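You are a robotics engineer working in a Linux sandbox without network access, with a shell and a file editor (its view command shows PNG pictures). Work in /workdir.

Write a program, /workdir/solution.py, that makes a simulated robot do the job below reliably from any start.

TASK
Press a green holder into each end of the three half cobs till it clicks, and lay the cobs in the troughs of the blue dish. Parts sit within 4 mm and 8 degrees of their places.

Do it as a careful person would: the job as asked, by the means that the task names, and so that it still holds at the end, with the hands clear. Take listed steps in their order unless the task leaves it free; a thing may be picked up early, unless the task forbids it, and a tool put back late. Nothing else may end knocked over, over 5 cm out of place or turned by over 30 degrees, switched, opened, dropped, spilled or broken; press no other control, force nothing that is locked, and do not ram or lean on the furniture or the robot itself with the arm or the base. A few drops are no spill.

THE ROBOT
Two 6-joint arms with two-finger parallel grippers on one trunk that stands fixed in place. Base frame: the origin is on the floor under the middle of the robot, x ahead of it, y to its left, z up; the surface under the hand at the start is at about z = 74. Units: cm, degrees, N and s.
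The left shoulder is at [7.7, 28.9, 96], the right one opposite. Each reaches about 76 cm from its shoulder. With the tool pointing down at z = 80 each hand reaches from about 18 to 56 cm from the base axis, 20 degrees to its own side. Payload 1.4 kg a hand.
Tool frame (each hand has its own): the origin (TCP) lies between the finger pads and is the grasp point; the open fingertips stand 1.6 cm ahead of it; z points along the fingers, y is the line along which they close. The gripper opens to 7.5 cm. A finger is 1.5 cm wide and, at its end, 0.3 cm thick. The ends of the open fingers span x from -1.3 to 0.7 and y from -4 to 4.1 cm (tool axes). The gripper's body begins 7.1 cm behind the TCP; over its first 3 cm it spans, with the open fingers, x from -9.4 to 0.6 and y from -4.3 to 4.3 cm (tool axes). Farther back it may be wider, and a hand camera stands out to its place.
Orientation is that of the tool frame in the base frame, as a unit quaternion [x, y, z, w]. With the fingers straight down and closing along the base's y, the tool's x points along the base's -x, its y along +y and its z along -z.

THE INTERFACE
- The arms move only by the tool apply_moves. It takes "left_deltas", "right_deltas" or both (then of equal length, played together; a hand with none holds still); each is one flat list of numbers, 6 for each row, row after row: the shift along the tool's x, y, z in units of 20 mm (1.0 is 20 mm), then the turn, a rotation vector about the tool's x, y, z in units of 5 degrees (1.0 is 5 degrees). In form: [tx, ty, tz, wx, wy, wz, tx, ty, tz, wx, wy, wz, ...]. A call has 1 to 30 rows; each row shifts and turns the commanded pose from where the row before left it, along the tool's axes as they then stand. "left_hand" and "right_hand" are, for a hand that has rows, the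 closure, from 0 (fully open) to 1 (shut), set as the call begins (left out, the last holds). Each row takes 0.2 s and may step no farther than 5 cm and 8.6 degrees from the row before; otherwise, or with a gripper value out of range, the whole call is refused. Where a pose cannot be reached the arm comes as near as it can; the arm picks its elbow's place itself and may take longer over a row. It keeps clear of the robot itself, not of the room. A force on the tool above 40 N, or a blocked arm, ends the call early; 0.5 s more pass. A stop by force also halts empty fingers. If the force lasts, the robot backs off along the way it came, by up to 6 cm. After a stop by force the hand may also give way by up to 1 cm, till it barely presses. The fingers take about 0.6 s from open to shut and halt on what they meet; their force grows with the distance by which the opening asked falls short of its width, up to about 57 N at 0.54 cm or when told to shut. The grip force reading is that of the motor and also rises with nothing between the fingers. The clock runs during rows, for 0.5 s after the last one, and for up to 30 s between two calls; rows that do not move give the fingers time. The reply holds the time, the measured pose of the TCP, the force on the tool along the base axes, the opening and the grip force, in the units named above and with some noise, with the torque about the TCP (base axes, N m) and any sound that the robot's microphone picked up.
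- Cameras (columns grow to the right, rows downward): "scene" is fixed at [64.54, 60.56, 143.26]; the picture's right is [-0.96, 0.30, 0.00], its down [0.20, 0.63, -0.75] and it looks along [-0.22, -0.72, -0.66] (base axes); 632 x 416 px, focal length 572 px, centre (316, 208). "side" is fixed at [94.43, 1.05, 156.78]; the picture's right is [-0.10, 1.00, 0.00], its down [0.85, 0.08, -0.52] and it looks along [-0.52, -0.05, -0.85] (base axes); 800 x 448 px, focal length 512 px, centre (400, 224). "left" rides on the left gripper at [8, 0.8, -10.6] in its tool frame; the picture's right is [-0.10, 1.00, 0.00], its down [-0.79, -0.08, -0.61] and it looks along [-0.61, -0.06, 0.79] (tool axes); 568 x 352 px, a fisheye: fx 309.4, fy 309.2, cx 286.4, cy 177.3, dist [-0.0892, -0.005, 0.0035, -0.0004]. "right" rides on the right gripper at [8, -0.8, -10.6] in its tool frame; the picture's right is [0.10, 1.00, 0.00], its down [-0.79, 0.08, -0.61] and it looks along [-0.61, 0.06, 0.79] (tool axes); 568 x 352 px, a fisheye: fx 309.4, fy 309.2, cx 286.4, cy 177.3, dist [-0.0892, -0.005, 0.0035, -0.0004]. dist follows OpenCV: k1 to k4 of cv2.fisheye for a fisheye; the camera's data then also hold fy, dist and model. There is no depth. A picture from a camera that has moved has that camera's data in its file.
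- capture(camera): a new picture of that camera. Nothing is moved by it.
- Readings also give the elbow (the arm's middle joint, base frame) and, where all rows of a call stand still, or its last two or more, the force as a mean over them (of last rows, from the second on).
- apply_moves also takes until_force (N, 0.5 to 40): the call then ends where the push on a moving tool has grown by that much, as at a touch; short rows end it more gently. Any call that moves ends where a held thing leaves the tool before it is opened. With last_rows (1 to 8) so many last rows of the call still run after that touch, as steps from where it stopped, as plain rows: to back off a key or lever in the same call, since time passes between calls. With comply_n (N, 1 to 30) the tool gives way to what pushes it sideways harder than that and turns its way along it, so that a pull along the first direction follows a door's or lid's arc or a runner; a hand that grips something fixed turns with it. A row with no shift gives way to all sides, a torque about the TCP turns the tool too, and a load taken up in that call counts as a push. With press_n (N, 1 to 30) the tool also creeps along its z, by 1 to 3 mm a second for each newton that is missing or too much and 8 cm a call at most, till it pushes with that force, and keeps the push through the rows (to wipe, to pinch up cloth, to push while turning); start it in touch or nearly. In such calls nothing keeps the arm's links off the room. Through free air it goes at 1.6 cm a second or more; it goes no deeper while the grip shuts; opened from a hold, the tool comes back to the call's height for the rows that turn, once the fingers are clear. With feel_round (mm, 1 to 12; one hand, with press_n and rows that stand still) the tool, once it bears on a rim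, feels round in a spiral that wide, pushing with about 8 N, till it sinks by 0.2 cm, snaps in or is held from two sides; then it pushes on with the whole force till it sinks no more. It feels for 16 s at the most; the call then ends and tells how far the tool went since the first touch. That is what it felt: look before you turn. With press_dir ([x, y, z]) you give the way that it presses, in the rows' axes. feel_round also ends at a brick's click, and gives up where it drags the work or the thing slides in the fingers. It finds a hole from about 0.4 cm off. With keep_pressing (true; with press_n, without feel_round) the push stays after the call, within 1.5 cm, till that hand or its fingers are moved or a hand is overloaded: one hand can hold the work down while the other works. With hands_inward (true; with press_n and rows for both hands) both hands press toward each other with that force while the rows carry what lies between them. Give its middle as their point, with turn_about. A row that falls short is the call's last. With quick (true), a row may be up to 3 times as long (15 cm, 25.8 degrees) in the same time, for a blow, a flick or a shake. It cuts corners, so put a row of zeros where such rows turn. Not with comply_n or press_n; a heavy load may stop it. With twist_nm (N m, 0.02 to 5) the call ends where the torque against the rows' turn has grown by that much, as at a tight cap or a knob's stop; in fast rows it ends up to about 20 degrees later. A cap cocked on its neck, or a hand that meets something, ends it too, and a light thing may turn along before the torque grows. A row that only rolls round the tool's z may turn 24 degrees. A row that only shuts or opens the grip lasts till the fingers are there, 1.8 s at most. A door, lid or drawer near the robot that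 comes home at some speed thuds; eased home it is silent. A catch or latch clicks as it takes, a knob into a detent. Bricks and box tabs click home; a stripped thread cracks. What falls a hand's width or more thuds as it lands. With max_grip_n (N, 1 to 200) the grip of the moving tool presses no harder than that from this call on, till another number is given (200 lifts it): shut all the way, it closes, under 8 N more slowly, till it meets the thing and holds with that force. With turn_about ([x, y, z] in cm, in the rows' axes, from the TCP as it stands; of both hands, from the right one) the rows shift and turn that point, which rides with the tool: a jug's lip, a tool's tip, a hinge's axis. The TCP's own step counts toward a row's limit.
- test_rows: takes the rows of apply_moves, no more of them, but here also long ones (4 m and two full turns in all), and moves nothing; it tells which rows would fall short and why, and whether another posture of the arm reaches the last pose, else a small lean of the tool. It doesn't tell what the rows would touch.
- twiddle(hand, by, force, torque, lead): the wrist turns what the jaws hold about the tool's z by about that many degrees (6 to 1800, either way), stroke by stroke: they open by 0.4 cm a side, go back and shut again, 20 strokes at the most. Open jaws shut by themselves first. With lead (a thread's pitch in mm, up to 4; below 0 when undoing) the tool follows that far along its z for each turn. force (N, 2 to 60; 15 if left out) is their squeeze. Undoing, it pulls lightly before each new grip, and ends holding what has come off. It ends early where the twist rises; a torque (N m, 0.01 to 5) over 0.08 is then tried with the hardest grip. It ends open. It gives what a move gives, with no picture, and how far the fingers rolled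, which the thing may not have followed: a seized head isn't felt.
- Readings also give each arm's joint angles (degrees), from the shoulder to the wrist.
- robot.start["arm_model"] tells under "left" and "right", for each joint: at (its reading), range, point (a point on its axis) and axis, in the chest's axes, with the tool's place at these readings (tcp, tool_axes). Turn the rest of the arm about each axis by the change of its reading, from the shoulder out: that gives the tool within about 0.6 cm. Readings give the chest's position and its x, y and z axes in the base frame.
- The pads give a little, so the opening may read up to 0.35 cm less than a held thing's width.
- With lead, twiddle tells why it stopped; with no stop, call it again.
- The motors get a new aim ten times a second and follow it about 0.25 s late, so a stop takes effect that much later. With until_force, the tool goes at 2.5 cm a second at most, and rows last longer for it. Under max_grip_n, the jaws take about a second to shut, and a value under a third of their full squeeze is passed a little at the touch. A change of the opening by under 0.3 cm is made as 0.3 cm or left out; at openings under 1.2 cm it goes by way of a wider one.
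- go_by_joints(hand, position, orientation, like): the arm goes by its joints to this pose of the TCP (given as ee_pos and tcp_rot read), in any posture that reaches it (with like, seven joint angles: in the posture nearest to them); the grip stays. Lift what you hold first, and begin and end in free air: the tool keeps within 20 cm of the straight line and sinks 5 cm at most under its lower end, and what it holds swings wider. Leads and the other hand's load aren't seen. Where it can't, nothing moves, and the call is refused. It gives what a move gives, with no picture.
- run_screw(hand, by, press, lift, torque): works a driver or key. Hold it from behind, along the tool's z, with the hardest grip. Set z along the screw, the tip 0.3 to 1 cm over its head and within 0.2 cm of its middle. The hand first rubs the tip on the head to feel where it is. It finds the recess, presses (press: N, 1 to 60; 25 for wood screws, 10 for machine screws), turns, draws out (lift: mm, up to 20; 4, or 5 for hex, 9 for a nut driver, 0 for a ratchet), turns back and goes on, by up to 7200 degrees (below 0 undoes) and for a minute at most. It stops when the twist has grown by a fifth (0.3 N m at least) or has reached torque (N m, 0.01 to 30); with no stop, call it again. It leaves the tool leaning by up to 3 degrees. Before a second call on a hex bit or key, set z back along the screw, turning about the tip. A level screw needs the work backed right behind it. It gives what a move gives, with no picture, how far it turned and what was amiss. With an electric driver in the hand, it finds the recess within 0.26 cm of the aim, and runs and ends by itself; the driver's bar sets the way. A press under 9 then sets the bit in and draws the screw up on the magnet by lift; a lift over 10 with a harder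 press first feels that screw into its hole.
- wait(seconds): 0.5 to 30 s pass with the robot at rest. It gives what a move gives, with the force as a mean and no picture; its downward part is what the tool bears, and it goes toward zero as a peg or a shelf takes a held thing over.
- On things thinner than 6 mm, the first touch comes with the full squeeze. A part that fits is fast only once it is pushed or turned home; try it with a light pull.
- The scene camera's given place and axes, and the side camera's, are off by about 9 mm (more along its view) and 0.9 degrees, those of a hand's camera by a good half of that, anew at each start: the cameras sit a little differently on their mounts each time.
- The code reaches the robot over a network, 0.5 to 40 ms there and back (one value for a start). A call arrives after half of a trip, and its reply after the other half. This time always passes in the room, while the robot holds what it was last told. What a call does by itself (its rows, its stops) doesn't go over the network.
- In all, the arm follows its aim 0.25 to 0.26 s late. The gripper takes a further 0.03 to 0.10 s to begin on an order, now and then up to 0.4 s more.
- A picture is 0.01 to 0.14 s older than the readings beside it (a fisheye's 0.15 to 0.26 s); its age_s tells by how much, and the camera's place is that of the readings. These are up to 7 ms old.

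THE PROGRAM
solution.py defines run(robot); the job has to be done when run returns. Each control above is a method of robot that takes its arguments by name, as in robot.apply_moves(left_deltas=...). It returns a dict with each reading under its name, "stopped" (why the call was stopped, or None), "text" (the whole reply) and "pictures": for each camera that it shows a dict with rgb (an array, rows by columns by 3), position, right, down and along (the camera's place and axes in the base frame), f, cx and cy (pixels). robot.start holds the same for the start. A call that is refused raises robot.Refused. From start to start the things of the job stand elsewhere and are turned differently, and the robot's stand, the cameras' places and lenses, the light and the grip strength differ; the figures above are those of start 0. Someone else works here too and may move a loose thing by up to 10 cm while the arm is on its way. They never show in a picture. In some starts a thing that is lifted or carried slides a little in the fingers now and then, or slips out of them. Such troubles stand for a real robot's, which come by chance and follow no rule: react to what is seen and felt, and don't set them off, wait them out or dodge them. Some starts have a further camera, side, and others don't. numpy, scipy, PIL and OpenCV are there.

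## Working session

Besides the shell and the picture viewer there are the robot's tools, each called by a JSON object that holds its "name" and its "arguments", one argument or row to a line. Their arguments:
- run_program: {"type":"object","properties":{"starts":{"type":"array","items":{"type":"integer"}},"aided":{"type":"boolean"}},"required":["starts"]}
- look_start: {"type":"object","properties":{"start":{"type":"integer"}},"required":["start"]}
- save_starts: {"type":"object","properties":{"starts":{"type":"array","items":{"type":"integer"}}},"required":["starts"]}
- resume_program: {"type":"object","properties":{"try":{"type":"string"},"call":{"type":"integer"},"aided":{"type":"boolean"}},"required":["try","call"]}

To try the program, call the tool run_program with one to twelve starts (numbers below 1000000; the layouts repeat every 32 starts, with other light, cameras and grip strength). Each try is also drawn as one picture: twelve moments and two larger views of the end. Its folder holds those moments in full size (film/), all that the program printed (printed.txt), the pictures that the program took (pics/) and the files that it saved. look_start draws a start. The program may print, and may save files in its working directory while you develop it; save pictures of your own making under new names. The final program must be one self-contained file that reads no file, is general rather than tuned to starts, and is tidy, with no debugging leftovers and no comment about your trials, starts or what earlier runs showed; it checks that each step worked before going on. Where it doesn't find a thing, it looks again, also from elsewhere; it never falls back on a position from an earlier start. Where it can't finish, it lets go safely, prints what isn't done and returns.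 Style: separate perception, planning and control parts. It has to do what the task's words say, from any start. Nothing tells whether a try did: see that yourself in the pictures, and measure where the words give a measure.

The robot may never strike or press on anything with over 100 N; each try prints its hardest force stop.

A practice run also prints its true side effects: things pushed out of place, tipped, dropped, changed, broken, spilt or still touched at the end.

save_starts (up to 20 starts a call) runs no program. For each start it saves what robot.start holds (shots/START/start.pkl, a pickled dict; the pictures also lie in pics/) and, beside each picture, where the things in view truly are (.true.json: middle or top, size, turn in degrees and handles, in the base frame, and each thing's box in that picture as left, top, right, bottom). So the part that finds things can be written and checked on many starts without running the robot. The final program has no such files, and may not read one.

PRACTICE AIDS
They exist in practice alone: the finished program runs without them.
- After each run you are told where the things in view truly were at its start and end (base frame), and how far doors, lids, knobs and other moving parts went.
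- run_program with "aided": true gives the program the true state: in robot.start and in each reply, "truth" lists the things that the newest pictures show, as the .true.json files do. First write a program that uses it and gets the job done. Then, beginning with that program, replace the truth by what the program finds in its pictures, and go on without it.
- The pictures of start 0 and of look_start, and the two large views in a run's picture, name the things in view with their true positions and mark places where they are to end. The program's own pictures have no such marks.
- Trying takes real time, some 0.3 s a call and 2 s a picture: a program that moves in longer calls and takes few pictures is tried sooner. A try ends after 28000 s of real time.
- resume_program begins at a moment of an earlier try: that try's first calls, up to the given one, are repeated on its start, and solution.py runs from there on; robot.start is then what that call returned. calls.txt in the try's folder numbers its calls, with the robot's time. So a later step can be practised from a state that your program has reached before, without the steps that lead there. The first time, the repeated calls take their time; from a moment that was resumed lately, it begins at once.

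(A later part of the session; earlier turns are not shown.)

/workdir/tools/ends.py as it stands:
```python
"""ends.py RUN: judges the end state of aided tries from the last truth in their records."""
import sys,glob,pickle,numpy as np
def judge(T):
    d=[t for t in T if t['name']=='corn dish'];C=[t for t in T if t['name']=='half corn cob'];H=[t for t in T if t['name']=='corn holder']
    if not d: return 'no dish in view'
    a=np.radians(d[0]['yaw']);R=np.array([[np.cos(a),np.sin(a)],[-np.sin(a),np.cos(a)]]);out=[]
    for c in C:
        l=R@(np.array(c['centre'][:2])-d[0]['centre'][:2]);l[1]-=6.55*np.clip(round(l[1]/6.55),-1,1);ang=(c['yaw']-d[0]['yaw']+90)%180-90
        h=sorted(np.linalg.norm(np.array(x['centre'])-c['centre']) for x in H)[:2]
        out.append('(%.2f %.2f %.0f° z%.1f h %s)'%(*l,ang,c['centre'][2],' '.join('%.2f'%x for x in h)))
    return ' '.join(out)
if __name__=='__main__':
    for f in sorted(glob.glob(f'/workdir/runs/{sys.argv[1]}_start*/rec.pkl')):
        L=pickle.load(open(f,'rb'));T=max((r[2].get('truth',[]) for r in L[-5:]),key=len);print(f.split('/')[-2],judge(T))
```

{"name": "run_program", "arguments": {
  "starts": [20,26,15,19,28,1],
  "aided": true
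}}

```text
start 20: the program ran to its end; ended at 869 s after 576 calls; force stops 0; side effects: none; picture: runs/019_start20/film.png
truly, at the start (base frame, cm): corn dish middle [61.6, 6.3, 75.0], turned -137.0 degrees; half corn cob middle [56.0, 25.5, 76.2], turned -104.0 degrees; half corn cob middle [45.1, 14.9, 76.2], turned -144.0 degrees; half corn cob middle [34.8, -0.4, 76.2], turned 25.0 degrees; corn holder middle [69.4, 24.3, 74.9], turned -112.0 degrees; corn holder middle [68.7, 14.3, 74.9], turned -39.0 degrees; corn holder middle [74.4, 18.9, 74.9], turned -167.0 degrees; corn holder middle [55.6, -9.5, 74.9], turned -18.0 degrees; corn holder middle [48.8, -6.7, 74.9], turned 48.0 degrees; corn holder middle [45.5, -16.1, 74.9], turned 46.0 degrees; leaflet middle [33.7, -56.3, 87.3], turned -135.0 degrees; thick bamboo piece middle [32.2, -33.3, 75.0], turned 41.0 degrees; iron frame middle [18.0, -40.7, 74.9], turned -135.0 degrees; tee bamboo piece middle [24.0, -25.2, 75.0], turned -47.0 degrees; zigzag bamboo piece middle [34.9, -22.8, 75.0], turned -133.0 degrees; notched bamboo piece middle [10.3, -54.4, 75.0], turned -42.0 degrees
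truly, at the end (base frame, cm): corn dish middle [61.6, 6.3, 75.0], turned -137.0 degrees; half corn cob middle [66.0, 1.3, 76.9], turned -137.0 degrees; half corn cob middle [56.9, 11.1, 76.9], turned -137.0 degrees; half corn cob middle [61.5, 6.3, 76.9], turned 43.0 degrees; corn holder middle [57.0, 2.1, 76.9], turned -47.0 degrees; corn holder middle [61.5, -2.9, 76.9], turned 133.0 degrees; corn holder middle [66.1, 10.6, 76.9], turned 133.0 degrees; corn holder middle [70.6, 5.5, 76.9], turned -47.0 degrees; corn holder middle [52.4, 6.9, 76.9], turned 133.0 degrees; corn holder middle [61.5, 15.3, 76.9], turned -47.0 degrees; thick bamboo piece middle [32.2, -33.3, 75.0], turned 41.0 degrees; zigzag bamboo piece middle [34.9, -22.8, 75.0], turned -133.0 degrees; tee bamboo piece middle [24.0, -25.2, 75.0], turned -47.0 degrees; crooked bamboo piece middle [26.7, -13.4, 75.0], turned -45.0 degrees; iron frame middle [18.0, -40.7, 74.9], turned -135.0 degrees; leaflet middle [33.7, -56.3, 87.3], turned -135.0 degrees
cpu 46 snaps 6 ['Done.']

start 26: the program ran to its end; ended at 837 s after 536 calls; force stops 0; side effects: none; picture: runs/019_start26/film.png
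truly, at the start (base frame, cm): corn dish middle [60.7, 3.5, 75.0], turned -140.0 degrees; half corn cob middle [61.7, 26.1, 76.2], turned -155.0 degrees; half corn cob middle [48.4, 18.4, 76.2], turned -148.0 degrees; half corn cob middle [34.1, -2.4, 76.2], turned 44.0 degrees; corn holder middle [73.5, 22.1, 74.9], turned -102.0 degrees; corn holder middle [69.1, 16.1, 74.9], turned -24.0 degrees; corn holder middle [75.2, 9.8, 74.9], turned -146.0 degrees; corn holder middle [47.4, -5.4, 74.9], turned -30.0 degrees; corn holder middle [43.4, -19.8, 74.9], turned -5.0 degrees; corn holder middle [57.7, -10.9, 74.9], turned 88.0 degrees; leaflet middle [33.7, -56.3, 87.3], turned -135.0 degrees; thick bamboo piece middle [32.2, -33.3, 75.0], turned 41.0 degrees; iron frame middle [18.0, -40.7, 74.9], turned -135.0 degrees; tee bamboo piece middle [24.0, -25.2, 75.0], turned -47.0 degrees; notched bamboo piece middle [10.3, -54.4, 75.0], turned -42.0 degrees; zigzag bamboo piece middle [34.9, -22.8, 75.0], turned -133.0 degrees
truly, at the end (base frame, cm): corn dish middle [60.6, 3.5, 75.0], turned -140.0 degrees; half corn cob middle [64.8, -1.6, 76.9], turned -141.0 degrees; half corn cob middle [60.5, 3.5, 77.0], turned -140.0 degrees; half corn cob middle [56.4, 8.6, 76.9], turned 40.0 degrees; corn holder middle [60.0, -5.5, 76.9], turned -51.0 degrees; corn holder middle [55.7, -0.5, 77.0], turned 130.0 degrees; corn holder middle [69.7, 2.3, 76.9], turned 129.0 degrees; corn holder middle [51.7, 4.6, 76.9], turned 130.0 degrees; corn holder middle [65.2, 7.5, 77.0], turned -50.0 degrees; corn holder middle [61.2, 12.5, 76.9], turned -50.0 degrees; thick bamboo piece middle [32.2, -33.3, 75.0], turned 41.0 degrees; zigzag bamboo piece middle [34.9, -22.8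, 75.0], turned -133.0 degrees; tee bamboo piece middle [24.0, -25.2, 75.0], turned -47.0 degrees; crooked bamboo piece middle [26.7, -13.4, 75.0], turned -45.0 degrees; leaflet middle [33.7, -56.3, 87.3], turned -135.0 degrees; iron frame middle [18.0, -40.7, 74.9], turned -135.0 degrees
cpu 49 snaps 6 ['Trouble: a cob is not where it was', 'Done.']

start 15: the program ran to its end; ended at 771 s after 516 calls; force stops 0; side effects: none; picture: runs/019_start15/film.png
truly, at the start (base frame, cm): corn dish middle [59.2, -6.0, 75.0], turned -133.0 degrees; half corn cob middle [60.4, 19.6, 76.2], turned -141.0 degrees; half corn cob middle [49.4, 8.8, 76.2], turned -150.0 degrees; half corn cob middle [33.0, -11.2, 76.2], turned -179.0 degrees; corn holder middle [73.2, 11.7, 74.9], turned -86.0 degrees; corn holder middle [66.0, 9.5, 74.9], turned -38.0 degrees; corn holder middle [72.9, -0.3, 74.9], turned -130.0 degrees; corn holder middle [42.3, -8.1, 74.9], turned -33.0 degrees; corn holder middle [42.8, -18.9, 74.9], turned 34.0 degrees; corn holder middle [53.4, -22.8, 74.9], turned 57.0 degrees; crooked bamboo piece middle [26.7, -20.4, 75.0], turned -45.0 degrees; zigzag bamboo piece middle [34.9, -29.9, 75.0], turned -133.0 degrees; hooked bamboo piece middle [17.5, -23.9, 75.0], turned -131.0 degrees; tee bamboo piece middle [24.0, -32.2, 75.0], turned -47.0 degrees; thick bamboo piece middle [32.2, -40.4, 75.0], turned 41.0 degrees; long bamboo piece middle [12.2, -33.2, 75.0], turned -132.0 degrees
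truly, at the end (base frame, cm): corn dish middle [59.2, -6.0, 75.0], turned -133.0 degrees; half corn cob middle [41.2, -11.2, 76.3], turned -45.0 degrees; half corn cob middle [59.1, -6.0, 76.9], turned -133.0 degrees; half corn cob middle [54.4, -1.4, 76.9], turned -133.0 degrees; corn holder middle [50.1, -6.0, 76.9], turned -43.0 degrees; corn holder middle [63.4, -1.4, 76.9], turned 137.0 degrees; corn holder middle [69.7, 0.4, 74.9], turned -132.0 degrees; corn holder middle [54.9, -10.5, 76.9], turned -43.0 degrees; corn holder middle [58.6, 3.1, 76.9], turned -43.0 degrees; corn holder middle [36.8, -6.8, 76.2], turned -135.0 degrees; zigzag bamboo piece middle [34.9, -29.9, 75.0], turned -133.0 degrees; tee bamboo piece middle [24.0, -32.2, 75.0], turned -47.0 degrees; thick bamboo piece middle [32.2, -40.4, 75.0], turned 41.0 degrees; crooked bamboo piece middle [26.7, -20.4, 75.0], turned -45.0 degrees; hooked bamboo piece middle [17.5, -23.9, 75.0], turned -131.0 degrees; long bamboo piece middle [12.2, -33.2, 75.0], turned -132.0 degrees
cpu 66 snaps 5 ['Trouble: no room to put the holder down', 'Trouble: the left arm did not get to where it was sent', 'Not done: a cob has 1 of its 2 holders and lies 16.2 cm off a trough']

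start 19: the program ran to its end; ended at 773 s after 486 calls; force stops 0; side effects: none; picture: runs/019_start19/film.png
truly, at the start (base frame, cm): corn dish middle [54.2, -3.1, 75.0], turned -136.0 degrees; half corn cob middle [55.1, 21.7, 76.2], turned 70.0 degrees; half corn cob middle [39.2, 6.5, 76.2], turned -160.0 degrees; half corn cob middle [28.7, -6.1, 76.2], turned 92.0 degrees; corn holder middle [62.9, 15.5, 74.9], turned -105.0 degrees; corn holder middle [66.9, -0.7, 74.9], turned -58.0 degrees; corn holder middle [76.2, 6.3, 74.9], turned -170.0 degrees; corn holder middle [41.6, -13.6, 74.9], turned -51.0 degrees; corn holder middle [35.7, -25.4, 74.9], turned 31.0 degrees; corn holder middle [48.4, -21.2, 74.9], turned 81.0 degrees; leaflet middle [26.6, -63.4, 87.3], turned -135.0 degrees; thick bamboo piece middle [25.1, -40.4, 75.0], turned 41.0 degrees; zigzag bamboo piece middle [27.8, -29.9, 75.0], turned -133.0 degrees; iron frame middle [11.0, -47.7, 74.9], turned -135.0 degrees; tee bamboo piece middle [17.0, -32.2, 75.0], turned -47.0 degrees; crooked bamboo piece middle [19.6, -20.4, 75.0], turned -45.0 degrees
truly, at the end (base frame, cm): corn dish middle [54.2, -3.1, 75.0], turned -136.0 degrees; half corn cob middle [54.2, -3.1, 77.0], turned 44.0 degrees; half corn cob middle [58.8, -7.8, 76.9], turned -135.0 degrees; half corn cob middle [49.6, 1.7, 76.9], turned -136.0 degrees; corn holder middle [54.4, -12.2, 76.9], turned -45.0 degrees; corn holder middle [49.7, -7.4, 76.9], turned -46.0 degrees; corn holder middle [63.1, -3.4, 76.9], turned 135.0 degrees; corn holder middle [45.2, -2.6, 76.9], turned 134.0 degrees; corn holder middle [58.7, 1.2, 76.9], turned 134.0 degrees; corn holder middle [54.0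, 6.1, 76.9], turned -46.0 degrees; zigzag bamboo piece middle [27.8, -29.9, 75.0], turned -133.0 degrees; thick bamboo piece middle [25.1, -40.4, 75.0], turned 41.0 degrees; tee bamboo piece middle [17.0, -32.2, 75.0], turned -47.0 degrees; crooked bamboo piece middle [19.6, -20.4, 75.0], turned -45.0 degrees; leaflet middle [26.6, -63.4, 87.3], turned -135.0 degrees; iron frame middle [11.0, -47.7, 74.9], turned -135.0 degrees
cpu 46 snaps 6 ['Trouble: a holder is not where it was', 'Done.']

start 28: the program ran to its end; ended at 824 s after 535 calls; force stops 0; side effects: none; picture: runs/019_start28/film.png
truly, at the start (base frame, cm): corn dish middle [56.2, -1.3, 75.0], turned -129.0 degrees; half corn cob middle [57.1, 22.3, 76.2], turned 107.0 degrees; half corn cob middle [44.5, 13.3, 76.2], turned -128.0 degrees; half corn cob middle [31.3, -3.7, 76.2], turned 35.0 degrees; corn holder middle [69.5, 18.1, 74.9], turned -114.0 degrees; corn holder middle [64.2, 6.4, 74.9], turned -52.0 degrees; corn holder middle [74.8, 12.9, 74.9], turned -140.0 degrees; corn holder middle [45.9, -9.9, 74.9], turned -5.0 degrees; corn holder middle [39.6, -15.4, 74.9], turned 44.0 degrees; corn holder middle [45.3, -22.0, 74.9], turned 91.0 degrees; crooked bamboo piece middle [23.1, -16.9, 75.0], turned -45.0 degrees; hooked bamboo piece middle [14.0, -20.4, 75.0], turned -131.0 degrees; zigzag bamboo piece middle [31.3, -26.4, 75.0], turned -133.0 degrees; tee bamboo piece middle [20.5, -28.7, 75.0], turned -47.0 degrees; long bamboo piece middle [8.7, -29.6, 75.0], turned -132.0 degrees; thick bamboo piece middle [28.6, -36.8, 75.0], turned 41.0 degrees
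truly, at the end (base frame, cm): corn dish middle [56.2, -1.3, 75.0], turned -129.0 degrees; half corn cob middle [56.1, -1.4, 76.9], turned -129.0 degrees; half corn cob middle [61.3, -5.4, 76.9], turned -128.0 degrees; half corn cob middle [51.0, 2.6, 77.0], turned -129.0 degrees; corn holder middle [57.5, -10.3, 76.9], turned -38.0 degrees; corn holder middle [60.0, 3.4, 76.9], turned 141.0 degrees; corn holder middle [65.2, -0.5, 76.9], turned 142.0 degrees; corn holder middle [52.3, -6.2, 76.9], turned -39.0 degrees; corn holder middle [47.1, -2.2, 76.9], turned 141.0 degrees; corn holder middle [54.9, 7.5, 76.9], turned -39.0 degrees; zigzag bamboo piece middle [31.3, -26.4, 75.0], turned -133.0 degrees; thick bamboo piece middle [28.6, -36.8, 75.0], turned 41.0 degrees; tee bamboo piece middle [20.5, -28.7, 75.0], turned -47.0 degrees; crooked bamboo piece middle [23.1, -16.9, 75.0], turned -45.0 degrees; hooked bamboo piece middle [14.0, -20.4, 75.0], turned -131.0 degrees; leaflet middle [30.2, -59.9, 87.3], turned -135.0 degrees
cpu 46 snaps 6 ['Done.']

start 1: the program ran to its end; ended at 710 s after 465 calls; force stops 0; side effects: none; picture: runs/019_start1/film.png
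truly, at the start (base frame, cm): corn dish middle [55.8, -0.6, 75.0], turned -127.0 degrees; half corn cob middle [57.4, 22.5, 76.2], turned 30.0 degrees; half corn cob middle [41.5, 10.3, 76.2], turned -135.0 degrees; half corn cob middle [34.6, -4.5, 76.2], turned 35.0 degrees; corn holder middle [62.1, 16.6, 74.9], turned -108.0 degrees; corn holder middle [65.8, 9.1, 74.9], turned -34.0 degrees; corn holder middle [75.7, 10.2, 74.9], turned -176.0 degrees; corn holder middle [50.9, -13.3, 74.9], turned -53.0 degrees; corn holder middle [33.8, -14.3, 74.9], turned 53.0 degrees; corn holder middle [41.3, -10.5, 74.9], turned 55.0 degrees; crooked bamboo piece middle [23.1, -16.9, 75.0], turned -45.0 degrees; zigzag bamboo piece middle [31.3, -26.4, 75.0], turned -133.0 degrees; tee bamboo piece middle [20.5, -28.7, 75.0], turned -47.0 degrees; hooked bamboo piece middle [14.0, -20.4, 75.0], turned -131.0 degrees; thick bamboo piece middle [28.6, -36.8, 75.0], turned 41.0 degrees; iron frame middle [14.5, -44.2, 74.9], turned -135.0 degrees
truly, at the end (base frame, cm): corn dish middle [55.8, -0.6, 75.0], turned -127.0 degrees; half corn cob middle [61.2, -4.5, 76.9], turned -128.0 degrees; half corn cob middle [55.7, -0.6, 76.9], turned -127.0 degrees; half corn cob middle [50.6, 3.5, 76.9], turned 52.0 degrees; corn holder middle [52.0, -5.6, 76.9], turned -37.0 degrees; corn holder middle [65.0, 0.4, 76.9], turned -38.0 degrees; corn holder middle [54.4, 8.4, 76.9], turned 142.0 degrees; corn holder middle [57.4, -9.5, 76.9], turned 142.0 degrees; corn holder middle [59.5, 4.3, 76.9], turned 143.0 degrees; corn holder middle [46.8, -1.4, 76.9], turned -38.0 degrees; zigzag bamboo piece middle [31.3, -26.4, 75.0], turned -133.0 degrees; thick bamboo piece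 middle [28.6, -36.8, 75.0], turned 41.0 degrees; tee bamboo piece middle [20.5, -28.7, 75.0], turned -47.0 degrees; crooked bamboo piece middle [23.1, -16.9, 75.0], turned -45.0 degrees; leaflet middle [30.2, -59.9, 87.3], turned -135.0 degrees; iron frame middle [14.5, -44.2, 74.9], turned -135.0 degrees
cpu 40 snaps 6 ['Done.']
```

```bash
cd /workdir && timeout 120 python3 tools/ends.py 019; wc runs/019_start15/log.txt; grep -n "Trouble" -B25 -A6 runs/019_start15/log.txt | cut -c1-220 | head -120
```

```text
019_start1 (-0.14 0.11 -1° z76.9 h 6.20 6.28) (0.06 -0.08 0° z76.9 h 6.20 6.22) (-0.14 -0.07 -1° z76.9 h 6.20 6.20)
019_start15 (16.08 -3.07 88° z76.3 h 6.22 10.33) (0.07 -0.07 0° z76.9 h 6.16 6.30) (-0.09 -0.10 0° z76.9 h 6.16 6.30)
019_start19 (0.00 0.00 0° z77.0 h 6.22 6.22) (-0.04 0.03 1° z76.9 h 6.15 6.22) (-0.03 -0.10 0° z76.9 h 6.15 6.22)
019_start20 (0.19 0.11 0° z76.9 h 6.16 6.23) (0.16 -0.17 0° z76.9 h 6.16 6.23) (0.07 -0.07 0° z76.9 h 6.16 6.30)
019_start26 (0.06 0.06 -1° z76.9 h 6.18 6.26) (0.08 -0.06 0° z77.0 h 6.17 6.25) (-0.06 -0.06 0° z76.9 h 6.17 6.18)
019_start28 (0.14 -0.01 0° z76.9 h 6.12 6.18) (-0.02 -0.01 1° z76.9 h 6.20 6.26) (0.24 0.05 0° z77.0 h 6.19 6.26)
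  174  1578 10468 runs/019_start15/log.txt
23-   attach [-0.22  0.97] t0.0
24-104 t183 carry R
25-   lying 112 holder m0.95 v5.01  true-est [-0.36  0.09 -0.  ] 
26-113 t198 rake h17[74. 11.]
27-113 t198 take R c11[ 50. -17.] slant30/open6.6/sc3.2
28-   lying 114 cob m1.00   true-est [-0.35 -0.06  0.04] 
29-   attach [-0.24  0.75] t30.1
30-   held 122 cob m0.67 w4.46 [-0.34  0.93] t31.1  true-est [-0.41 -0.33  0.08] hole [1.  5.2]
31-123 t214 take L h14[44. -9.] slant27/open4.0/sc3.0
32-   lying 125 holder m1.00 v5.36  true-est [-0.31  0.03  0.  ] 
33-   attach [-0.43  1.19] t27.2
34-   held 131 holder m1.00 w1.72 [-0.43  1.19] t27.2  true-est [-0.39 -0.02 -0.05] hole other m0.86
35-132 t231 press R L
36-   held 135 cob m0.62 w4.46 [-0.33  0.92] t31.1  true-est [-0.59 -0.07  0.06] hole [0.7 0.3] other mnan
37-   held 136 holder m0.91 w1.70 [-0.24  1.03] t25.3  true-est [-0.27 -0.21 -0.16] hole [4.  1.6] other m1.00
38-   held 138 cob m0.52 w4.46 [-0.38  1.02] t31.0  true-est [-0.65 -0.14  0.2 ] hole [0.6 0. ] other m0.96
39-   held 139 holder m0.93 w1.70 [-0.41  1.28] t26.1  true-est [-0.41  0.02  0.06] hole [-1.3 -0.6] other mnan
40-   ! 154 heard: snap
41-   push 0:-0.91(-0.1,0.4) 0:-0.72(-0.1,0.4) 0:-0.43(0.0,0.2) 0:-0.02(0.0,0.0) 0:0.24(-0.0,-0.1) 0:0.26(-0.0,-0.1) 0:0.25(-0.0,-0.1) 2:0.29(-0.1,-0.2) 4:0.42(-0.1,-0.1) 6:1.00 8:1.09 10:1.21(-0.2,-0.0) 12:1.19 14:1.69(
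42-159 t271 take L h15[41. -2.] slant13/open4.0/sc2.5
43-   lying 161 holder m0.95 v5.07  true-est [-0.34 -0.15  0.13] 
44-   attach [-0.4   1.09] t13.1
45-   held 168 holder m0.95 w2.03 [-0.4   1.09] t13.1  true-est [-0.27 -0.14  0.01] hole other mnan
46-169 t287 press R L
47-169 t287 set_aside L
48:Trouble: no room to put the holder down
49-169 t287 recover
50-173 t287 press R L
51-   held 177 cob m0.63 w4.46 [-0.31  0.92] t30.8  true-est [ 0.03 -0.14  0.  ] hole other mnan
52-   held 178 holder m0.80 w2.02 [-0.45  1.06] t13.0  true-est [-0.37  0.16 -0.03] hole [ 3.4 -1.5] other m0.75
53-   held 180 cob m0.55 w4.46 [-0.32  0.94] t30.8  true-est [-0.14 -0.23  0.04] hole other mnan
54-   held 181 holder m0.82 w2.02 [-0.45  1.06] t13.0  true-est [-0.21  0.06  0.  ] hole [-2.4  1.6] other m0.33
--
80-283 t457 rake h18[69. -0.]
81-283 t457 take R h16[ 44. -18.] slant0/open3.6/sc3.0
82-   lying 284 holder m0.95 v4.00  true-est [-0.4  -0.1  -0.01] 
83-   attach [-0.3   0.87] t0.3
84-292 t471 carry R
85-   lying 302 holder m0.95 v4.19  true-est [-0.5  -0.02  0.  ] 
86-303 t487 rake h18[69. -0.]
87-303 t487 take R c12[ 33. -11.] slant22/open6.6/sc3.2
88-   lying 304 cob m0.90   true-est [-0.37 -0.06 -0.04] 
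89-   attach [-0.22  0.75] t22.1
90-   held 310 cob m0.69 w4.46 [-0.27  0.79] t22.6  true-est [-0.51 -0.11 -0.07] hole [2.9 3.2]
91-311 t500 take L h17[44.  3.] slant20/open4.0/sc3.2
92-   lying 312 holder m1.00 v7.24  true-est [-0.53 -0.04 -0.02] 
93-   attach [-0.43  1.15] t20.1
94-   held 318 holder m1.00 w1.70 [-0.43  1.15] t20.1  true-est [-0.55 -0.11 -0.01] hole other m1.00
95-319 t512 press R L
96-   held 321 cob m0.70 w4.46 [-0.24  0.78] t22.9  true-est [-0.56  0.09 -0.02] hole [ 2.3 -0. ] other mnan
97-   held 322 holder m0.79 w1.70 [-0.25  0.9 ] t19.2  true-est [-0.3  -0.21 -0.16] hole [4.5 0.1] other m1.00
98-   held 324 cob m0.68 w4.46 [-0.25  0.82] t22.9  true-est [-0.58  0.09  0.03] hole [ 1.2 -0.4] other mnan
99-   held 325 holder m0.81 w1.70 [-0.24  0.9 ] t19.6  true-est [-0.34 -0.18 -0.22] hole [2.6 2.9] other mnan
100-   ! 339 heard: snap
101-   push 0:-0.87(-0.0,0.6) 0:-0.64(0.1,0.3) 0:-0.28(-0.1,0.3) 0:-0.01(0.1,0.0) 0:0.17(0.0,-0.1) 0:0.23(-0.0,-0.2) 0:0.27(-0.1,-0.2) 2:0.42 4:1.00(-0.2,0.0) 6:1.24(-0.2,0.1) 8:1.34(-0.2,0.1) 10:1.39(-0.2,0.1) 12:1.99(-
102-344 t549 hunt
103-   things c11[59. -6.] c12[ 36. -12.] h16[ 44. -17.]v4.5 h18[69. -0.]v8.6 h19[ 54. -22.]v2.0 c13[42. -5.] d10[60. -6.] missing []
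104-348 t549 take L h16[ 44. -17.] slant34/open4.0/sc1.7
105:Trouble: the left arm did not get to where it was sent
106-350 t556 recover
107-354 t556 take L h16[ 44. -17.] slant34/open4.0/sc1.8
108-   lying 355 holder m1.00 v4.78  true-est [-0.41 -0.03  0.01] 
109-   attach [-0.21  1.39] t34.1
110-   held 361 holder m1.00 w1.72 [-0.21  1.39] t34.1  true-est [-0.46 -0.06 -0.07] hole other mnan
111-362 t567 press R L
```

```bash
cd /workdir && cat parts/p4_act.py
```

```text
# ======================================================================================
# Control: moving the arms, and the steps of the job
# ======================================================================================

ROW_UNITS = np.r_[[2.0] * 3, [5 * DEG] * 3]
ROWS_PER_CALL = 30
ROW_TURN = 7.5 * DEG
FREE_PACE, CAREFUL_PACE = 3.2, 1.0      # cm for each row
NO_PUSH = np.zeros(3)
RAKE_FORCE = 1.8
SURE_OF_PIN = .5
MOST_TRIM = np.radians([1, 1, 1.3, 3.5, 3.5, 3.5])
CLOSE_GAP = 1.3                         # between pin and cob for the last look
POKES = np.array([(0, 0, 0), (0, 0, 0), (0, 0, .3), (0, 0, -.3), (0, .3, 0), (0, -.3, 0)])


class Driver:
    """Plays joint angles on the robot as rows, and keeps the scene's readings up to date."""

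    def __init__(self, robot, scene):
        self.robot, self.scene = robot, scene
        self.aims = {arm: arm.readings for arm in scene.arms}       # what is commanded, as readings
        self.goals = {arm: arm.joints() for arm in scene.arms}      # the true joints that this is meant to give
        self.trims = {arm: np.zeros(6) for arm in scene.arms}       # what friction asks for on top

    def capture(self, camera):
        return self.scene.picture(camera, self.robot.capture(camera=camera)['pictures'][camera])

    def give(self, arm, joints, push=NO_PUSH):
        """How far the joints yield to the load that the hand carries and to a push that it gives."""
        frames = arm.frames(joints)
        local, weight = (arm.load.pose.value[:3, 3], arm.load.kind.weight) if arm.load else (TIP, 0)
        return joint_torques(frames, transform(frames[-1], local[None])[..., 0, :], push + weight * UP) / STIFFNESS

    def aim(self, arm, joints, push=NO_PUSH):
        """The readings to command so that the joints truly stand at these angles while the hand pushes."""
        bend = FLEX_SHARE * (self.give(arm, joints, push) - self.give(arm, joints))
        aim = joints - arm.error(joints - arm.zero.value) + self.give(arm, joints, push) + bend + self.trims[arm]
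        return np.clip(aim, JOINT_LOW, JOINT_HIGH)

    def rows(self, corners, pace):
        """Aims, one for each row, that lead the arms (arm -> aims) through their corners in step."""
        ways = {arm: np.r_[[self.aims[arm]], aims] for arm, aims in corners.items()}
        counts = 1
        for arm, way in ways.items():
            tools = link_frames(arm.nominal_root, np.linspace(way[:-1], way[1:], 9))[-1]
            steps = inverse(tools[:-1]) @ tools[1:]
            turns = np.arccos(np.clip((np.trace(steps, axis1=-2, axis2=-1) - 2) / 2, -1, 1))
            need = np.maximum(np.linalg.norm(steps[..., :3, 3], axis=-1) / pace, turns / ROW_TURN).max(0) * 8
            counts = np.maximum(counts, np.ceil(need).astype(int))
        return {arm: np.concatenate([np.linspace(first, last, count + 1)[1:]
                                     for first, last, count in zip(way, way[1:], counts)]) for arm, way in ways.items()}

    def play(self, corners, pace=CAREFUL_PACE, **options):
        """Moves the arms through aims and lets them come to rest; returns what was heard."""
        paths = self.rows({arm: np.r_[aims, [aims[-1]] * 2] for arm, aims in corners.items()}, pace)
        count = len(next(iter(paths.values())))
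        paths = {arm: paths.get(arm, np.tile(self.aims[arm], (count, 1))) for arm in self.scene.arms}
        heard = ''
        for first in range(0, count, ROWS_PER_CALL):
            stretches = {arm: path[first:first + ROWS_PER_CALL] for arm, path in paths.items()}
            for arm, aims in stretches.items():
                tools = link_frames(arm.nominal_root, np.r_[[self.aims[arm]], aims])[-1]
                steps = [to_step(step) / ROW_UNITS for step in inverse(tools[:-1]) @ tools[1:]]
                options[arm.name + '_deltas'] = np.round(steps, 9).ravel().tolist()
            try:
                reply = self.robot.apply_moves(**options)
            except self.robot.Refused as refusal:
                self.goals = {arm: arm.joints() for arm in paths}
                raise Trouble(f'a move was refused: {refusal}') from refusal
            self.aims.update({arm: aims[-1] for arm, aims in stretches.items()})
            self.scene.read(reply)
            heard += ''.join(line for line in reply['text'].split('\n') if line.startswith('heard'))
            if reply['stopped']:
                for arm in paths:
                    self.resync(arm)
                raise Trouble(reply['stopped'])
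        return heard

    def resync(self, arm):
        """After a stop the robot aims at the pose that it has."""
        self.aims[arm], self.goals[arm], self.trims[arm] = arm.readings, arm.joints(), np.zeros(6)

    def follow(self, arm, corners, opening=None):
        """Goes through free air by the corners of a way, pausing at each so as not to cut it."""
        self.trims[arm] = np.zeros(6)
        self.goals[arm] = corners[-1]
        options = {} if opening is None else {arm.name + '_hand': 1 - opening / FULL_OPENING}
        self.play({arm: np.repeat(self.aim(arm, np.array(corners)), 2, 0)[:-1]}, FREE_PACE, **options)
        if np.abs(arm.joints() - corners[-1]).max() > 3 * DEG:
            self.resync(arm)
            raise Trouble(f'the {arm.name} arm did not get to where it was sent')

    def line(self, arm, tool, push=NO_PUSH, pace=CAREFUL_PACE):
        """Takes the tool along a straight line."""
        start = arm.tool(self.goals[arm])
        step = to_step(inverse(start) @ tool)
        shares = np.linspace(0, 1, int(np.linalg.norm(step[:3]) / pace) + 2)[1:]
        joints = arm.solve(np.array([start @ from_step(share * step) for share in shares]))
        if arm.slack(joints).min() < -DEG:
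            raise Trouble(f'the {arm.name} arm cannot go straight on')
        self.goals[arm] = joints[-1]
        return self.play({arm: self.aim(arm, joints, push)}, 1.3 * pace)

    def settle(self, arm, tolerance):
        """Trims the aim till the hand, in free air, stands at its goal in spite of the joints' friction."""
        goal = self.goals[arm]
        for leniency in np.linspace(1, 2.5, 8):
            miss = to_step(inverse(arm.tool()) @ arm.tool(goal))
            if np.linalg.norm(miss * (1, 1, 1, 5, 5, 5)) < tolerance * leniency:
                return
            self.trims[arm] = np.clip(self.trims[arm] + .6 * (goal - arm.joints()), -MOST_TRIM, MOST_TRIM)
            self.play({arm: [self.aim(arm, goal)]})
        if np.linalg.norm((arm.tool() - arm.tool(goal))[:3, 3]) > .55:
            self.trims[arm] = np.zeros(6)
            raise Trouble(f'something is in the way of the {arm.name} hand')

    def grip(self, arm, opening):
        """Sets the fingers; at no opening they squeeze with their full force."""
        self.play({arm: [self.aims[arm]] * 3}, **{arm.name + '_hand': 1 - opening / FULL_OPENING})


class Press:
    """Pushes a holder and a cob together along their axis.

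    The joints are soft, so each arm aims beyond its place by what they yield to the force.
    Places of the pin's tip are given from the mouth of the hole, with x pointing into it.
    """

    def __init__(self, driver, cob_arm, pin_arm, seat):
        self.driver, self.cob_arm, self.pin_arm = driver, cob_arm, pin_arm
        self.mouth = seat @ inverse(SEATED)
        self.axes = (cob_arm.load.place() @ self.mouth)[:3, :3]
        self.holding, self.start = driver.goals[cob_arm], pin_arm.tool(driver.goals[pin_arm])
        self.force, self.clicked = 0.0, False
        self.first = self.aimed = self.tip()

    def tip(self):
        """Where the tip is, allowing for the unread bend of the links."""
        places = []
        for arm, force in ((self.cob_arm, -self.force), (self.pin_arm, self.force)):
            joints = arm.joints()
            bend = self.driver.give(arm, joints, force * self.axes[:, X]) - self.driver.give(arm, joints)
            places.append(arm.tool(joints - FLEX_SHARE * bend) @ arm.load.pose.value)
        return (inverse(places[0] @ self.mouth) @ places[1] @ shift(PIN_TIP))[:3, 3]

    def push(self, force, tip):
        """Aims at a force and a place of the tip; returns where that has got to."""
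        driver = self.driver
        count = 3 + int(abs(force - self.force) / 2)
        pushes = np.linspace(self.force, force, count)[1:, None] * self.axes[:, X]
        moves = (np.linspace(self.aimed, tip, count)[1:] - self.first) @ self.axes.T
        pressing = self.pin_arm.solve(shift(*moves.T) @ self.start)
        self.force, self.aimed, driver.goals[self.pin_arm] = force, np.array(tip), pressing[-1]
        heard = driver.play({self.pin_arm: driver.aim(self.pin_arm, pressing, pushes),
                             self.cob_arm: driver.aim(self.cob_arm, self.holding, -pushes)})
        self.clicked |= 'snap' in heard or 'click' in heard
        return self.tip()

    def taken_over(self):
        """The same press, begun anew from where the arms stand after a trouble."""
        if self.driver.goals[self.cob_arm] is self.holding:
            return self
        press = Press(self.driver, self.cob_arm, self.pin_arm, self.mouth @ SEATED)
        press.clicked = self.clicked
        return press

    def touch(self, offset):
        """Steps the tip onto the cob along the camera's line of sight, on which errors of distance do not matter."""
        camera = self.pin_arm.tool() @ self.driver.scene.cameras[self.pin_arm.name].value
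        sight = ((self.pin_arm.load.place() @ shift(PIN_TIP))[:3, 3] - camera[:3, 3]) @ self.axes
        sight /= max(sight[X], np.linalg.norm(sight) * .7)
        trim = np.zeros(3)
        for depth in np.arange(-.9, 1, .3):
            tip = self.push(0, offset + depth * sight + trim)
            if depth > 0 and tip[X] < depth - .5:
                break
            trim += (offset + tip[X] * sight - tip) * (0, 1, 1)
        return tip

    def advance(self, force, origin):
        """Pushes on along the axis through a point."""
        tip = self.push(force, (np.clip(self.tip()[X] + .15, origin[X], PIN_DEPTH + .5), *origin[1:]))
        if tip[X] > PIN_DEPTH + 1.3 or np.linalg.norm((tip - origin)[1:]) > .9 + force / 40:
            raise Trouble('the holder slid off the cob')
        return tip

    def enter(self, offset, most_force):
        """Feeds the pin in with a light push; False, with the pin drawn back, if it bears on the cob's face instead."""
        touched = self.touch(offset)
        for force in range(2, most_force + 1, 2):
            if self.advance(force, touched)[X] > touched[X] + .6 or self.clicked:
                return True
        self.push(0, touched)
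        return self.push(0, touched - (CLOSE_GAP, 0, 0))[X] > touched[X] - .3

    def drive_home(self):
        entered = self.tip()
        while not self.clicked and self.force < PRESS_FORCE + 2:
            self.advance(self.force + 2, entered)
        self.push(0, self.tip())
        self.push(0, self.tip())

    def withdraw(self):
        """Draws the pin clear, pulling if the hole holds it; False if it sits fast."""
        stuck = self.push(0, self.tip())
        clear = (min(stuck[X], 0) - CLOSE_GAP, *stuck[1:])
        for force in range(0, -13, -2):
            if self.push(force, clear)[X] < clear[X] + .7:
                self.push(0, clear)
                return True
        self.push(0, stuck)
        return False


class Job:
    """Decides from the state of the scene what comes next, does it, and checks it."""

    def __init__(self, robot):
        self.scene = Scene(robot.start)
        self.planner = Planner(self.scene)
        self.driver = Driver(robot, self.scene)
        self.surveyed = False
        self.hunts = 0          # in a row that left something missing
        self.reviews = 0        # of all places, when no next step was found

    # ---- moving about

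    def make_way(self, arm, postures):
        """Sends the other arm aside if it is near any of the postures."""
        planner, other = self.planner, self.scene.other(arm)
        needed = [body for joints in postures for body in planner.reach_of(arm, joints)]
        if clearance(balls_of(planner.reach_of(other)), needed) < 2:
            for place in planner.waiting_places(other, needed)[:6]:
                way = planner.route(other, place)
                if way is not None:
                    return self.driver.follow(other, way[1:])

    def travel(self, arm, goal, then=(), opening=None):
        """Brings the arm to a posture, with room for those that follow it."""
        self.make_way(arm, [goal, *then])
        way = self.planner.route(arm, goal)
        if way is None:
            self.make_way(arm, [*np.linspace(arm.joints(), goal, 6), *then])
            way = self.planner.route(arm, goal)
        if way is None:
            raise Trouble(f'no free way for the {arm.name} arm')
        self.driver.follow(arm, way[1:], opening)

    def hover(self, arm, tool, opening=None):
        self.travel(arm, arm.solve(shift(z=HOVER) @ tool), [arm.solve(tool)], opening)

    def descend(self, arm, tool):
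        for height, tolerance in ((.8, .1), (0, .12)):
            self.driver.line(arm, shift(z=height) @ tool)
            self.driver.settle(arm, tolerance)

    def rise(self, arm):
        """Lifts the hand straight up, as far as the arm allows."""
        tools = shift(z=np.linspace(0, HOVER, 11)) @ arm.tool(self.driver.goals[arm])
        able = np.cumprod(arm.slack(arm.solve(tools)) > 0).sum()
        if able > 1:
            self.driver.line(arm, tools[able - 1])

    # ---- looking

    def look(self, arm):
        picture = self.driver.capture(arm.name)
        self.scene.observe(picture)
        return picture

    def look_at(self, arm, target):
        """A picture, in a list, of a point from a new side; none if the arm finds no such place."""
        posture = self.planner.view(arm, target)
        way = None if posture is None else self.planner.route(arm, posture)
        if way is None:
            return []
        self.driver.follow(arm, way[1:], None if arm.load else FULL_OPENING)
        return [self.look(arm)]

    def look_closer(self, target):
        """The same, by whichever arm is better placed for it."""
        arm = min(self.scene.arms, key=lambda arm: np.linalg.norm(target - arm.root.value[:3, 3]) + 30 * bool(arm.load))
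        return self.look_at(arm, target) or self.look_at(self.scene.other(arm), target)

    def look_round(self):
        for camera in self.scene.cameras:
            self.scene.observe(self.driver.capture(camera))

    def to_rest(self, arm):
        self.travel(arm, rest(arm))

    def survey(self):
        """Finds the dish, then learns the arms' true geometry and the places of all things from views round it."""
        scene, driver = self.scene, self.driver
        pictures = []
        for swing in (0, 25, -25):
            for arm in scene.arms:
                driver.follow(arm, [rest(arm, swing)], FULL_OPENING)
< truncated lines 300-319 >
...let(pictures)
        self.surveyed = True

    def hunt(self):
        """Looks for the missing things: from where the cameras are, then where they were last, then all round."""
        scene = self.scene
        self.hunts += 1
        pictures = [self.driver.capture(camera) for camera in scene.cameras]
        targets = [thing.place()[:3, 3] for thing in scene.missing if thing.place()[Z, 3] > TABLE][:2] * 2
        for target in [None, *targets, *scene.around_dish()]:
            if target is not None:
                pictures = pictures[-4:] + self.look_closer(target)
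            scene.find(pictures)
            if not scene.missing:
                self.hunts = 0
                break
        scene.confirm(pictures, [])
        scene.map_patch()

    def look_for_pin(self, holder):
        holder.pin_looks += 1
        self.look_closer(holder.place()[:3, 3])

    def check_lying(self, arm, thing, tolerance=1.0):
        """Makes sure from close by that a thing lies where it is thought to."""
        scene = self.scene
        scene.unsettle(thing)
        pictures, matches = [], []
        for camera in [arm.name] + scene.fixed * (thing is scene.dish):
            pictures.append(self.driver.capture(camera))
            scene.observe(pictures[-1])
            matches.append(thing.match)
        if not (all(not match < .5 for match in matches) if thing is scene.dish else matches[0] > .7):
            before = thing.place()
            scene.lose(thing)
            scene.find(pictures, [thing.kind])
            if thing in scene.missing or np.linalg.norm((thing.place() - before)[:3, 3]) > tolerance:
                raise Trouble(f'a {thing.kind.name} is not where it was')
            scene.observe(pictures[0])

    def check_held(self, arm, look=False):
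        """Makes sure that the hand still holds its load; for a cob, or if asked, also sees how."""
        thing = arm.load
        if not arm.holds():
            raise Trouble(f'the {arm.name} hand does not hold its {thing.kind.name}')
        if look or thing.kind is COB:
            self.scene.observe_load(self.driver.capture(arm.name), thing)

    # ---- taking and leaving things

    def take(self, arm, thing, grip):
        """Picks a thing up; returns its roll, in the hand, from the way that it lay."""
        scene, driver = self.scene, self.driver
        thing.failures += 1
        self.hover(arm, upright(thing.place()) @ grip.tool, grip.opening)
        before = thing.place()
        self.check_lying(arm, thing)
        if before[:3, X] @ thing.place()[:3, X] < 0:
            if thing.kind is HOLDER:
                raise Trouble('the holder lies the other way round')
            scene.turn_round(thing)
        tool = upright(thing.place()) @ grip.tool
        if not np.isfinite(self.planner.rate(arm, tool[None], np.array([grip.opening]),
                                             self.planner.obstacles([thing]), leeway=True)[0]):
            raise Trouble(f'no room to grip the {thing.kind.name}')
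        self.descend(arm, tool)
        driver.grip(arm, 0)
        scene.attach(thing, arm)
        roll = inverse(upright(thing.place())) @ thing.place()
        self.rise(arm)
        self.check_held(arm)
        thing.failures -= 1
        return roll

    def leave(self, arm, place):
        """Sets the load down at a place, and sees where it has come to lie."""
        scene, driver, thing = self.scene, self.driver, arm.load
        self.descend(arm, shift(z=.25) @ place @ inverse(thing.pose.value))
        driver.line(arm, place @ inverse(thing.pose.value), push=-.7 * thing.kind.weight * UP)
        scene.detach(arm)
        driver.grip(arm, release_opening(thing))
        self.rise(arm)
        self.check_lying(arm, thing)

    def carry(self, arm, place):
        self.hover(arm, place @ inverse(arm.load.pose.value))
        self.check_held(arm)
        shunned = self.planner.shunned
        self.planner.shunned = shunned + arm.load.bodies(place)
        self.leave(arm, place)
        self.planner.shunned = shunned

    def set_aside(self, arm):
        """Puts the load down on a free spot of the table."""
        spots, gaps = self.planner.free_spots(arm.load)
        distances = np.linalg.norm(spots[:, :3, 3] - arm.load.place()[:3, 3], axis=1)
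        place = self.planner.best_place(arm, spots[np.argsort(distances - 6 * gaps)[:600]])
        if place is None:
            raise Trouble(f'no room to put the {arm.load.kind.name} down')
        self.carry(arm, place)

    def rake(self, holder, arms):
        """Draws a holder that no grip reaches nearer, with the back of a finger; False if no arm can."""
        scene, driver = self.scene, self.driver
        rake = self.planner.rake(holder, arms)
        if rake is None:
            return False
        holder.failures += 1
        arm, pull, before = rake.arm, shift(*rake.pull), holder.place()
        driver.grip(arm, 3)
        self.travel(arm, arm.solve(shift(z=RAKE_HOVER) @ rake.tool), arm.solve(np.array([rake.tool, pull @ rake.tool])))
        self.check_lying(arm, holder)
        tool = shift(*(holder.place() - before)[:3, 3]) @ rake.tool
        driver.grip(arm, 0)
        driver.line(arm, shift(z=.5) @ tool)
        driver.settle(arm, .15)
        for place, force in ((tool, RAKE_FORCE), (pull @ tool, RAKE_FORCE), (pull @ tool, 0)):
            driver.line(arm, place, push=-force * UP)
        scene.put(holder, shift(*.9 * rake.pull) @ holder.place())
        self.rise(arm)
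        driver.grip(arm, 3)
        self.check_lying(arm, holder, np.inf)
        if np.linalg.norm((holder.place() - before)[:3, 3]) > 2:
            holder.failures -= 1
        return True

    def relay(self, thing, taker, grips, givers):
        """Moves a thing so that the taker can grip it, or nearer to that; False if no arm can."""
        move = self.planner.relay(thing, taker, grips, givers)
        if move:
            giver, grip, spot = move
            self.carry(giver, spot @ self.take(giver, thing, grip))
        return bool(move)

    def fetch_holder(self, taker, givers):
        """Brings one more holder to where the taker can grip it for pressing; False if none can be."""
        ready = [holder for holder, _ in self.planner.ready_holders(taker)]
        others = sorted((holder for holder in self.scene.loose(HOLDER) if holder not in ready), key=lambda holder:
                        np.linalg.norm(holder.place()[:3, 3] - taker.root.value[:3, 3]) + 20 * holder.failures)
        return (any(self.relay(holder, taker, PRESS_GRIPS, givers) for holder in others)
                or any(self.rake(holder, givers) for holder in others if holder.failures < 8))

    # ---- pressing a holder in

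    def line_up(self, cob_arm, pin_arm, seat):
        """Looks at cob and holder, and brings the pin onto the cob's axis, close before the hole."""
        for arm in (cob_arm, pin_arm):
            self.check_held(arm, look=True)
        target = cob_arm.load.place() @ seat @ shift(-PIN_DEPTH - CLOSE_GAP)
        self.driver.line(pin_arm, target @ inverse(pin_arm.load.pose.value))

    def insert(self, cob_arm, pin_arm, seat):
        """Finds the hole and presses the holder home; if that fails, the pin is drawn clear again."""
        self.line_up(cob_arm, pin_arm, seat)
        for offset in POKES:
            self.line_up(cob_arm, pin_arm, seat)
            press = Press(self.driver, cob_arm, pin_arm, seat)
            try:
                if not press.enter(offset, 12 if pin_arm.load.failures > 1 else 8):
                    continue
                press.drive_home()
            except Trouble as trouble:
                print('Trouble:', trouble)
                if not (cob_arm.holds() and pin_arm.holds()):
                    return False
                press = press.taken_over()
            return press.clicked or not press.withdraw()
        return False

    def press(self, cob_arm, pin_arm):
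        scene, driver = self.scene, self.driver
        cob, holder = cob_arm.load, pin_arm.load
        holder.failures += 1
        found = self.planner.meeting(cob_arm, pin_arm, [end for end in (-1, 1) if end not in cob.holders])
        if found is None:
            return self.set_aside(pin_arm if holder.failures < 3 else cob_arm)
        end, meeting = found
        apart = lambda: cob.place() @ meeting.seat @ shift(-STANDOFF) @ inverse(holder.pose.value)
        self.travel(cob_arm, cob_arm.solve(meeting.cob @ inverse(cob.pose.value)))
        way = self.planner.route(pin_arm, pin_arm.solve(apart()))
        if way is None:
            raise Trouble('no free way to the cob')
        driver.follow(pin_arm, way[1:])
        seated = self.insert(cob_arm, pin_arm, meeting.seat)
        if seated:
            scene.join(cob, end, meeting.seat, pin_arm)
            driver.grip(pin_arm, 3.2)
        driver.line(pin_arm, apart())
        if not seated:
            raise Trouble('the holder did not click in')

    # ---- the whole job

    def lay(self, arm):
        scene, cob = self.scene, arm.load
        places = np.reshape([trough @ rot(Z, turn) for turn in (0, np.pi) for trough in scene.free_troughs(cob)], (-1, 4, 4))
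        place = self.planner.best_place(arm, places, np.linalg.norm(places[:, :2, 3], axis=1) / 2)
        if place is None:
            return self.set_aside(arm)
        local = inverse(scene.dish.place()) @ place
        self.hover(arm, place @ inverse(cob.pose.value))
        self.check_held(arm)
        self.check_lying(arm, scene.dish)
        cob.layings += 1
        self.leave(arm, scene.dish.place() @ local)

    def go_on(self, cob_arm):
        """The next step with the cob that an arm holds."""
        pin_arm = self.scene.other(cob_arm)
        if len(cob_arm.load.holders) == 2:
            self.lay(cob_arm)
        elif pin_arm.load:
            self.press(cob_arm, pin_arm)
        elif ready := self.planner.ready_holders(pin_arm):
            self.take(pin_arm, *ready[0])
        elif not self.fetch_holder(pin_arm, [pin_arm]):
            self.set_aside(cob_arm)

    def gather(self):
        """The next step toward having all holders within reach of a grip; False if there is none."""
        scene, planner = self.scene, self.planner
        far = [holder for holder in planner.beyond_grip() if holder.failures < 8]
        free = [arm for arm in scene.arms if not arm.load]
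        blockers = planner.blockers(far)
        for thing in blockers:
            takers = [(arm, grips) for arm, cob, grips in planner.jobs() if cob is thing][:2]
            takers += [(arm, PRESS_GRIPS if thing.kind is HOLDER else COB_GRIPS) for arm in scene.arms]
            if thing.failures < 4 and any(self.relay(thing, arm, grips, free) for arm, grips in takers):
                return True
        return any(self.rake(holder, free) for holder in far)

    def begin(self):
        """The next step toward holding a cob, with holders ready for it; False if there is none."""
        for arm, cob, grips in self.planner.jobs():
            other = self.scene.other(arm)
            free = [hand for hand in self.scene.arms if not hand.load]
            ready = len(self.planner.ready_holders(other)) + bool(other.load)
            direct = self.planner.grips(arm, cob, grips)
            if arm.load:
                self.set_aside(arm)
            elif ready + len(cob.holders) < 2 and self.fetch_holder(other, free):
                pass
            elif not ready and len(cob.holders) < 2:
                continue
            elif direct:
                self.take(arm, cob, direct[min(cob.failures, len(direct) - 1)])
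            elif not self.relay(cob, arm, grips, free):
                continue
            return True
        return False

    def step(self):
        """Does the next thing; False when nothing is left to do."""
        scene = self.scene
        for thing in [thing for thing in scene.things if thing.arm is None and thing.misses >= 2]:
            scene.lose(thing)
        cob_arms = [arm for arm in scene.arms if arm.load and arm.load.kind is COB]
        unsure = [holder for holder in scene.loose(HOLDER) if holder.pin_votes < SURE_OF_PIN and holder.pin_looks < 4]
        if not self.surveyed:
            self.survey()
        elif scene.missing and self.hunts < 2:
            self.hunt()
        elif unsure:
            self.look_for_pin(unsure[0])
        elif cob_arms:
            self.go_on(cob_arms[0])
        elif not (self.gather() or self.begin()):
            return self.review()
        return True

    def clear_hands(self):
        for arm in self.scene.arms:
            if arm.load:
                self.set_aside(arm)
            self.to_rest(arm)

    def review(self):
        """Frees the hands and takes a last look; True if there is something to look for or to put right."""
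        scene = self.scene
        self.clear_hands()
        self.look_round()
        doubtful = [thing for thing in scene.loose(HOLDER) + scene.loose(COB)
                    if thing.misses >= 2 or thing.kind is HOLDER or not scene.is_done(thing)]
        if self.reviews >= 3 or not (doubtful or scene.lacks(COB)):
            return False
        self.reviews, self.hunts = self.reviews + 1, 0
        for thing in doubtful:
            scene.lose(thing)
        return True

    def recover(self):
        """Notes what the hands have lost, gets them clear of the table, and looks whether things have moved."""
        scene = self.scene
        for arm in scene.arms:
            if arm.load and not arm.holds():
                opening = release_opening(arm.load)
                scene.lose(arm.load)
                self.driver.grip(arm, max(opening, arm.opening))
            if arm.tool()[Z, 3] < TABLE + HOVER:
                self.rise(arm)
        self.look_round()

    def persist(self, step, most_steps):
        """Repeats a step, and recovers from troubles, till it returns False; True if it came to that."""
        in_a_row = 0
        for _ in range(most_steps):
            try:
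                if in_a_row:
                    self.recover()
                if not step():
                    return True
                in_a_row = 0
            except Trouble as trouble:
                print('Trouble:', trouble)
                in_a_row += 1
                if in_a_row > 8:
                    break
        return False

    def report(self):
        scene = self.scene
        faults = [f'a cob has {len(cob.holders)} of its 2 holders and lies {scene.misfit(cob)[0]:.1f} cm off a trough'
                  for cob in scene.things if cob.kind is COB and not scene.is_done(cob)]
        faults += [f'a {thing.kind.name} was not found' for thing in scene.missing]
        print('Not done: ' + '; '.join(faults) if faults else 'Done.')

    def run(self):
        if not self.persist(self.step, 90) and self.surveyed:
            self.persist(self.clear_hands, 5)
        self.report()


def run(robot):
    Job(robot).run()
```

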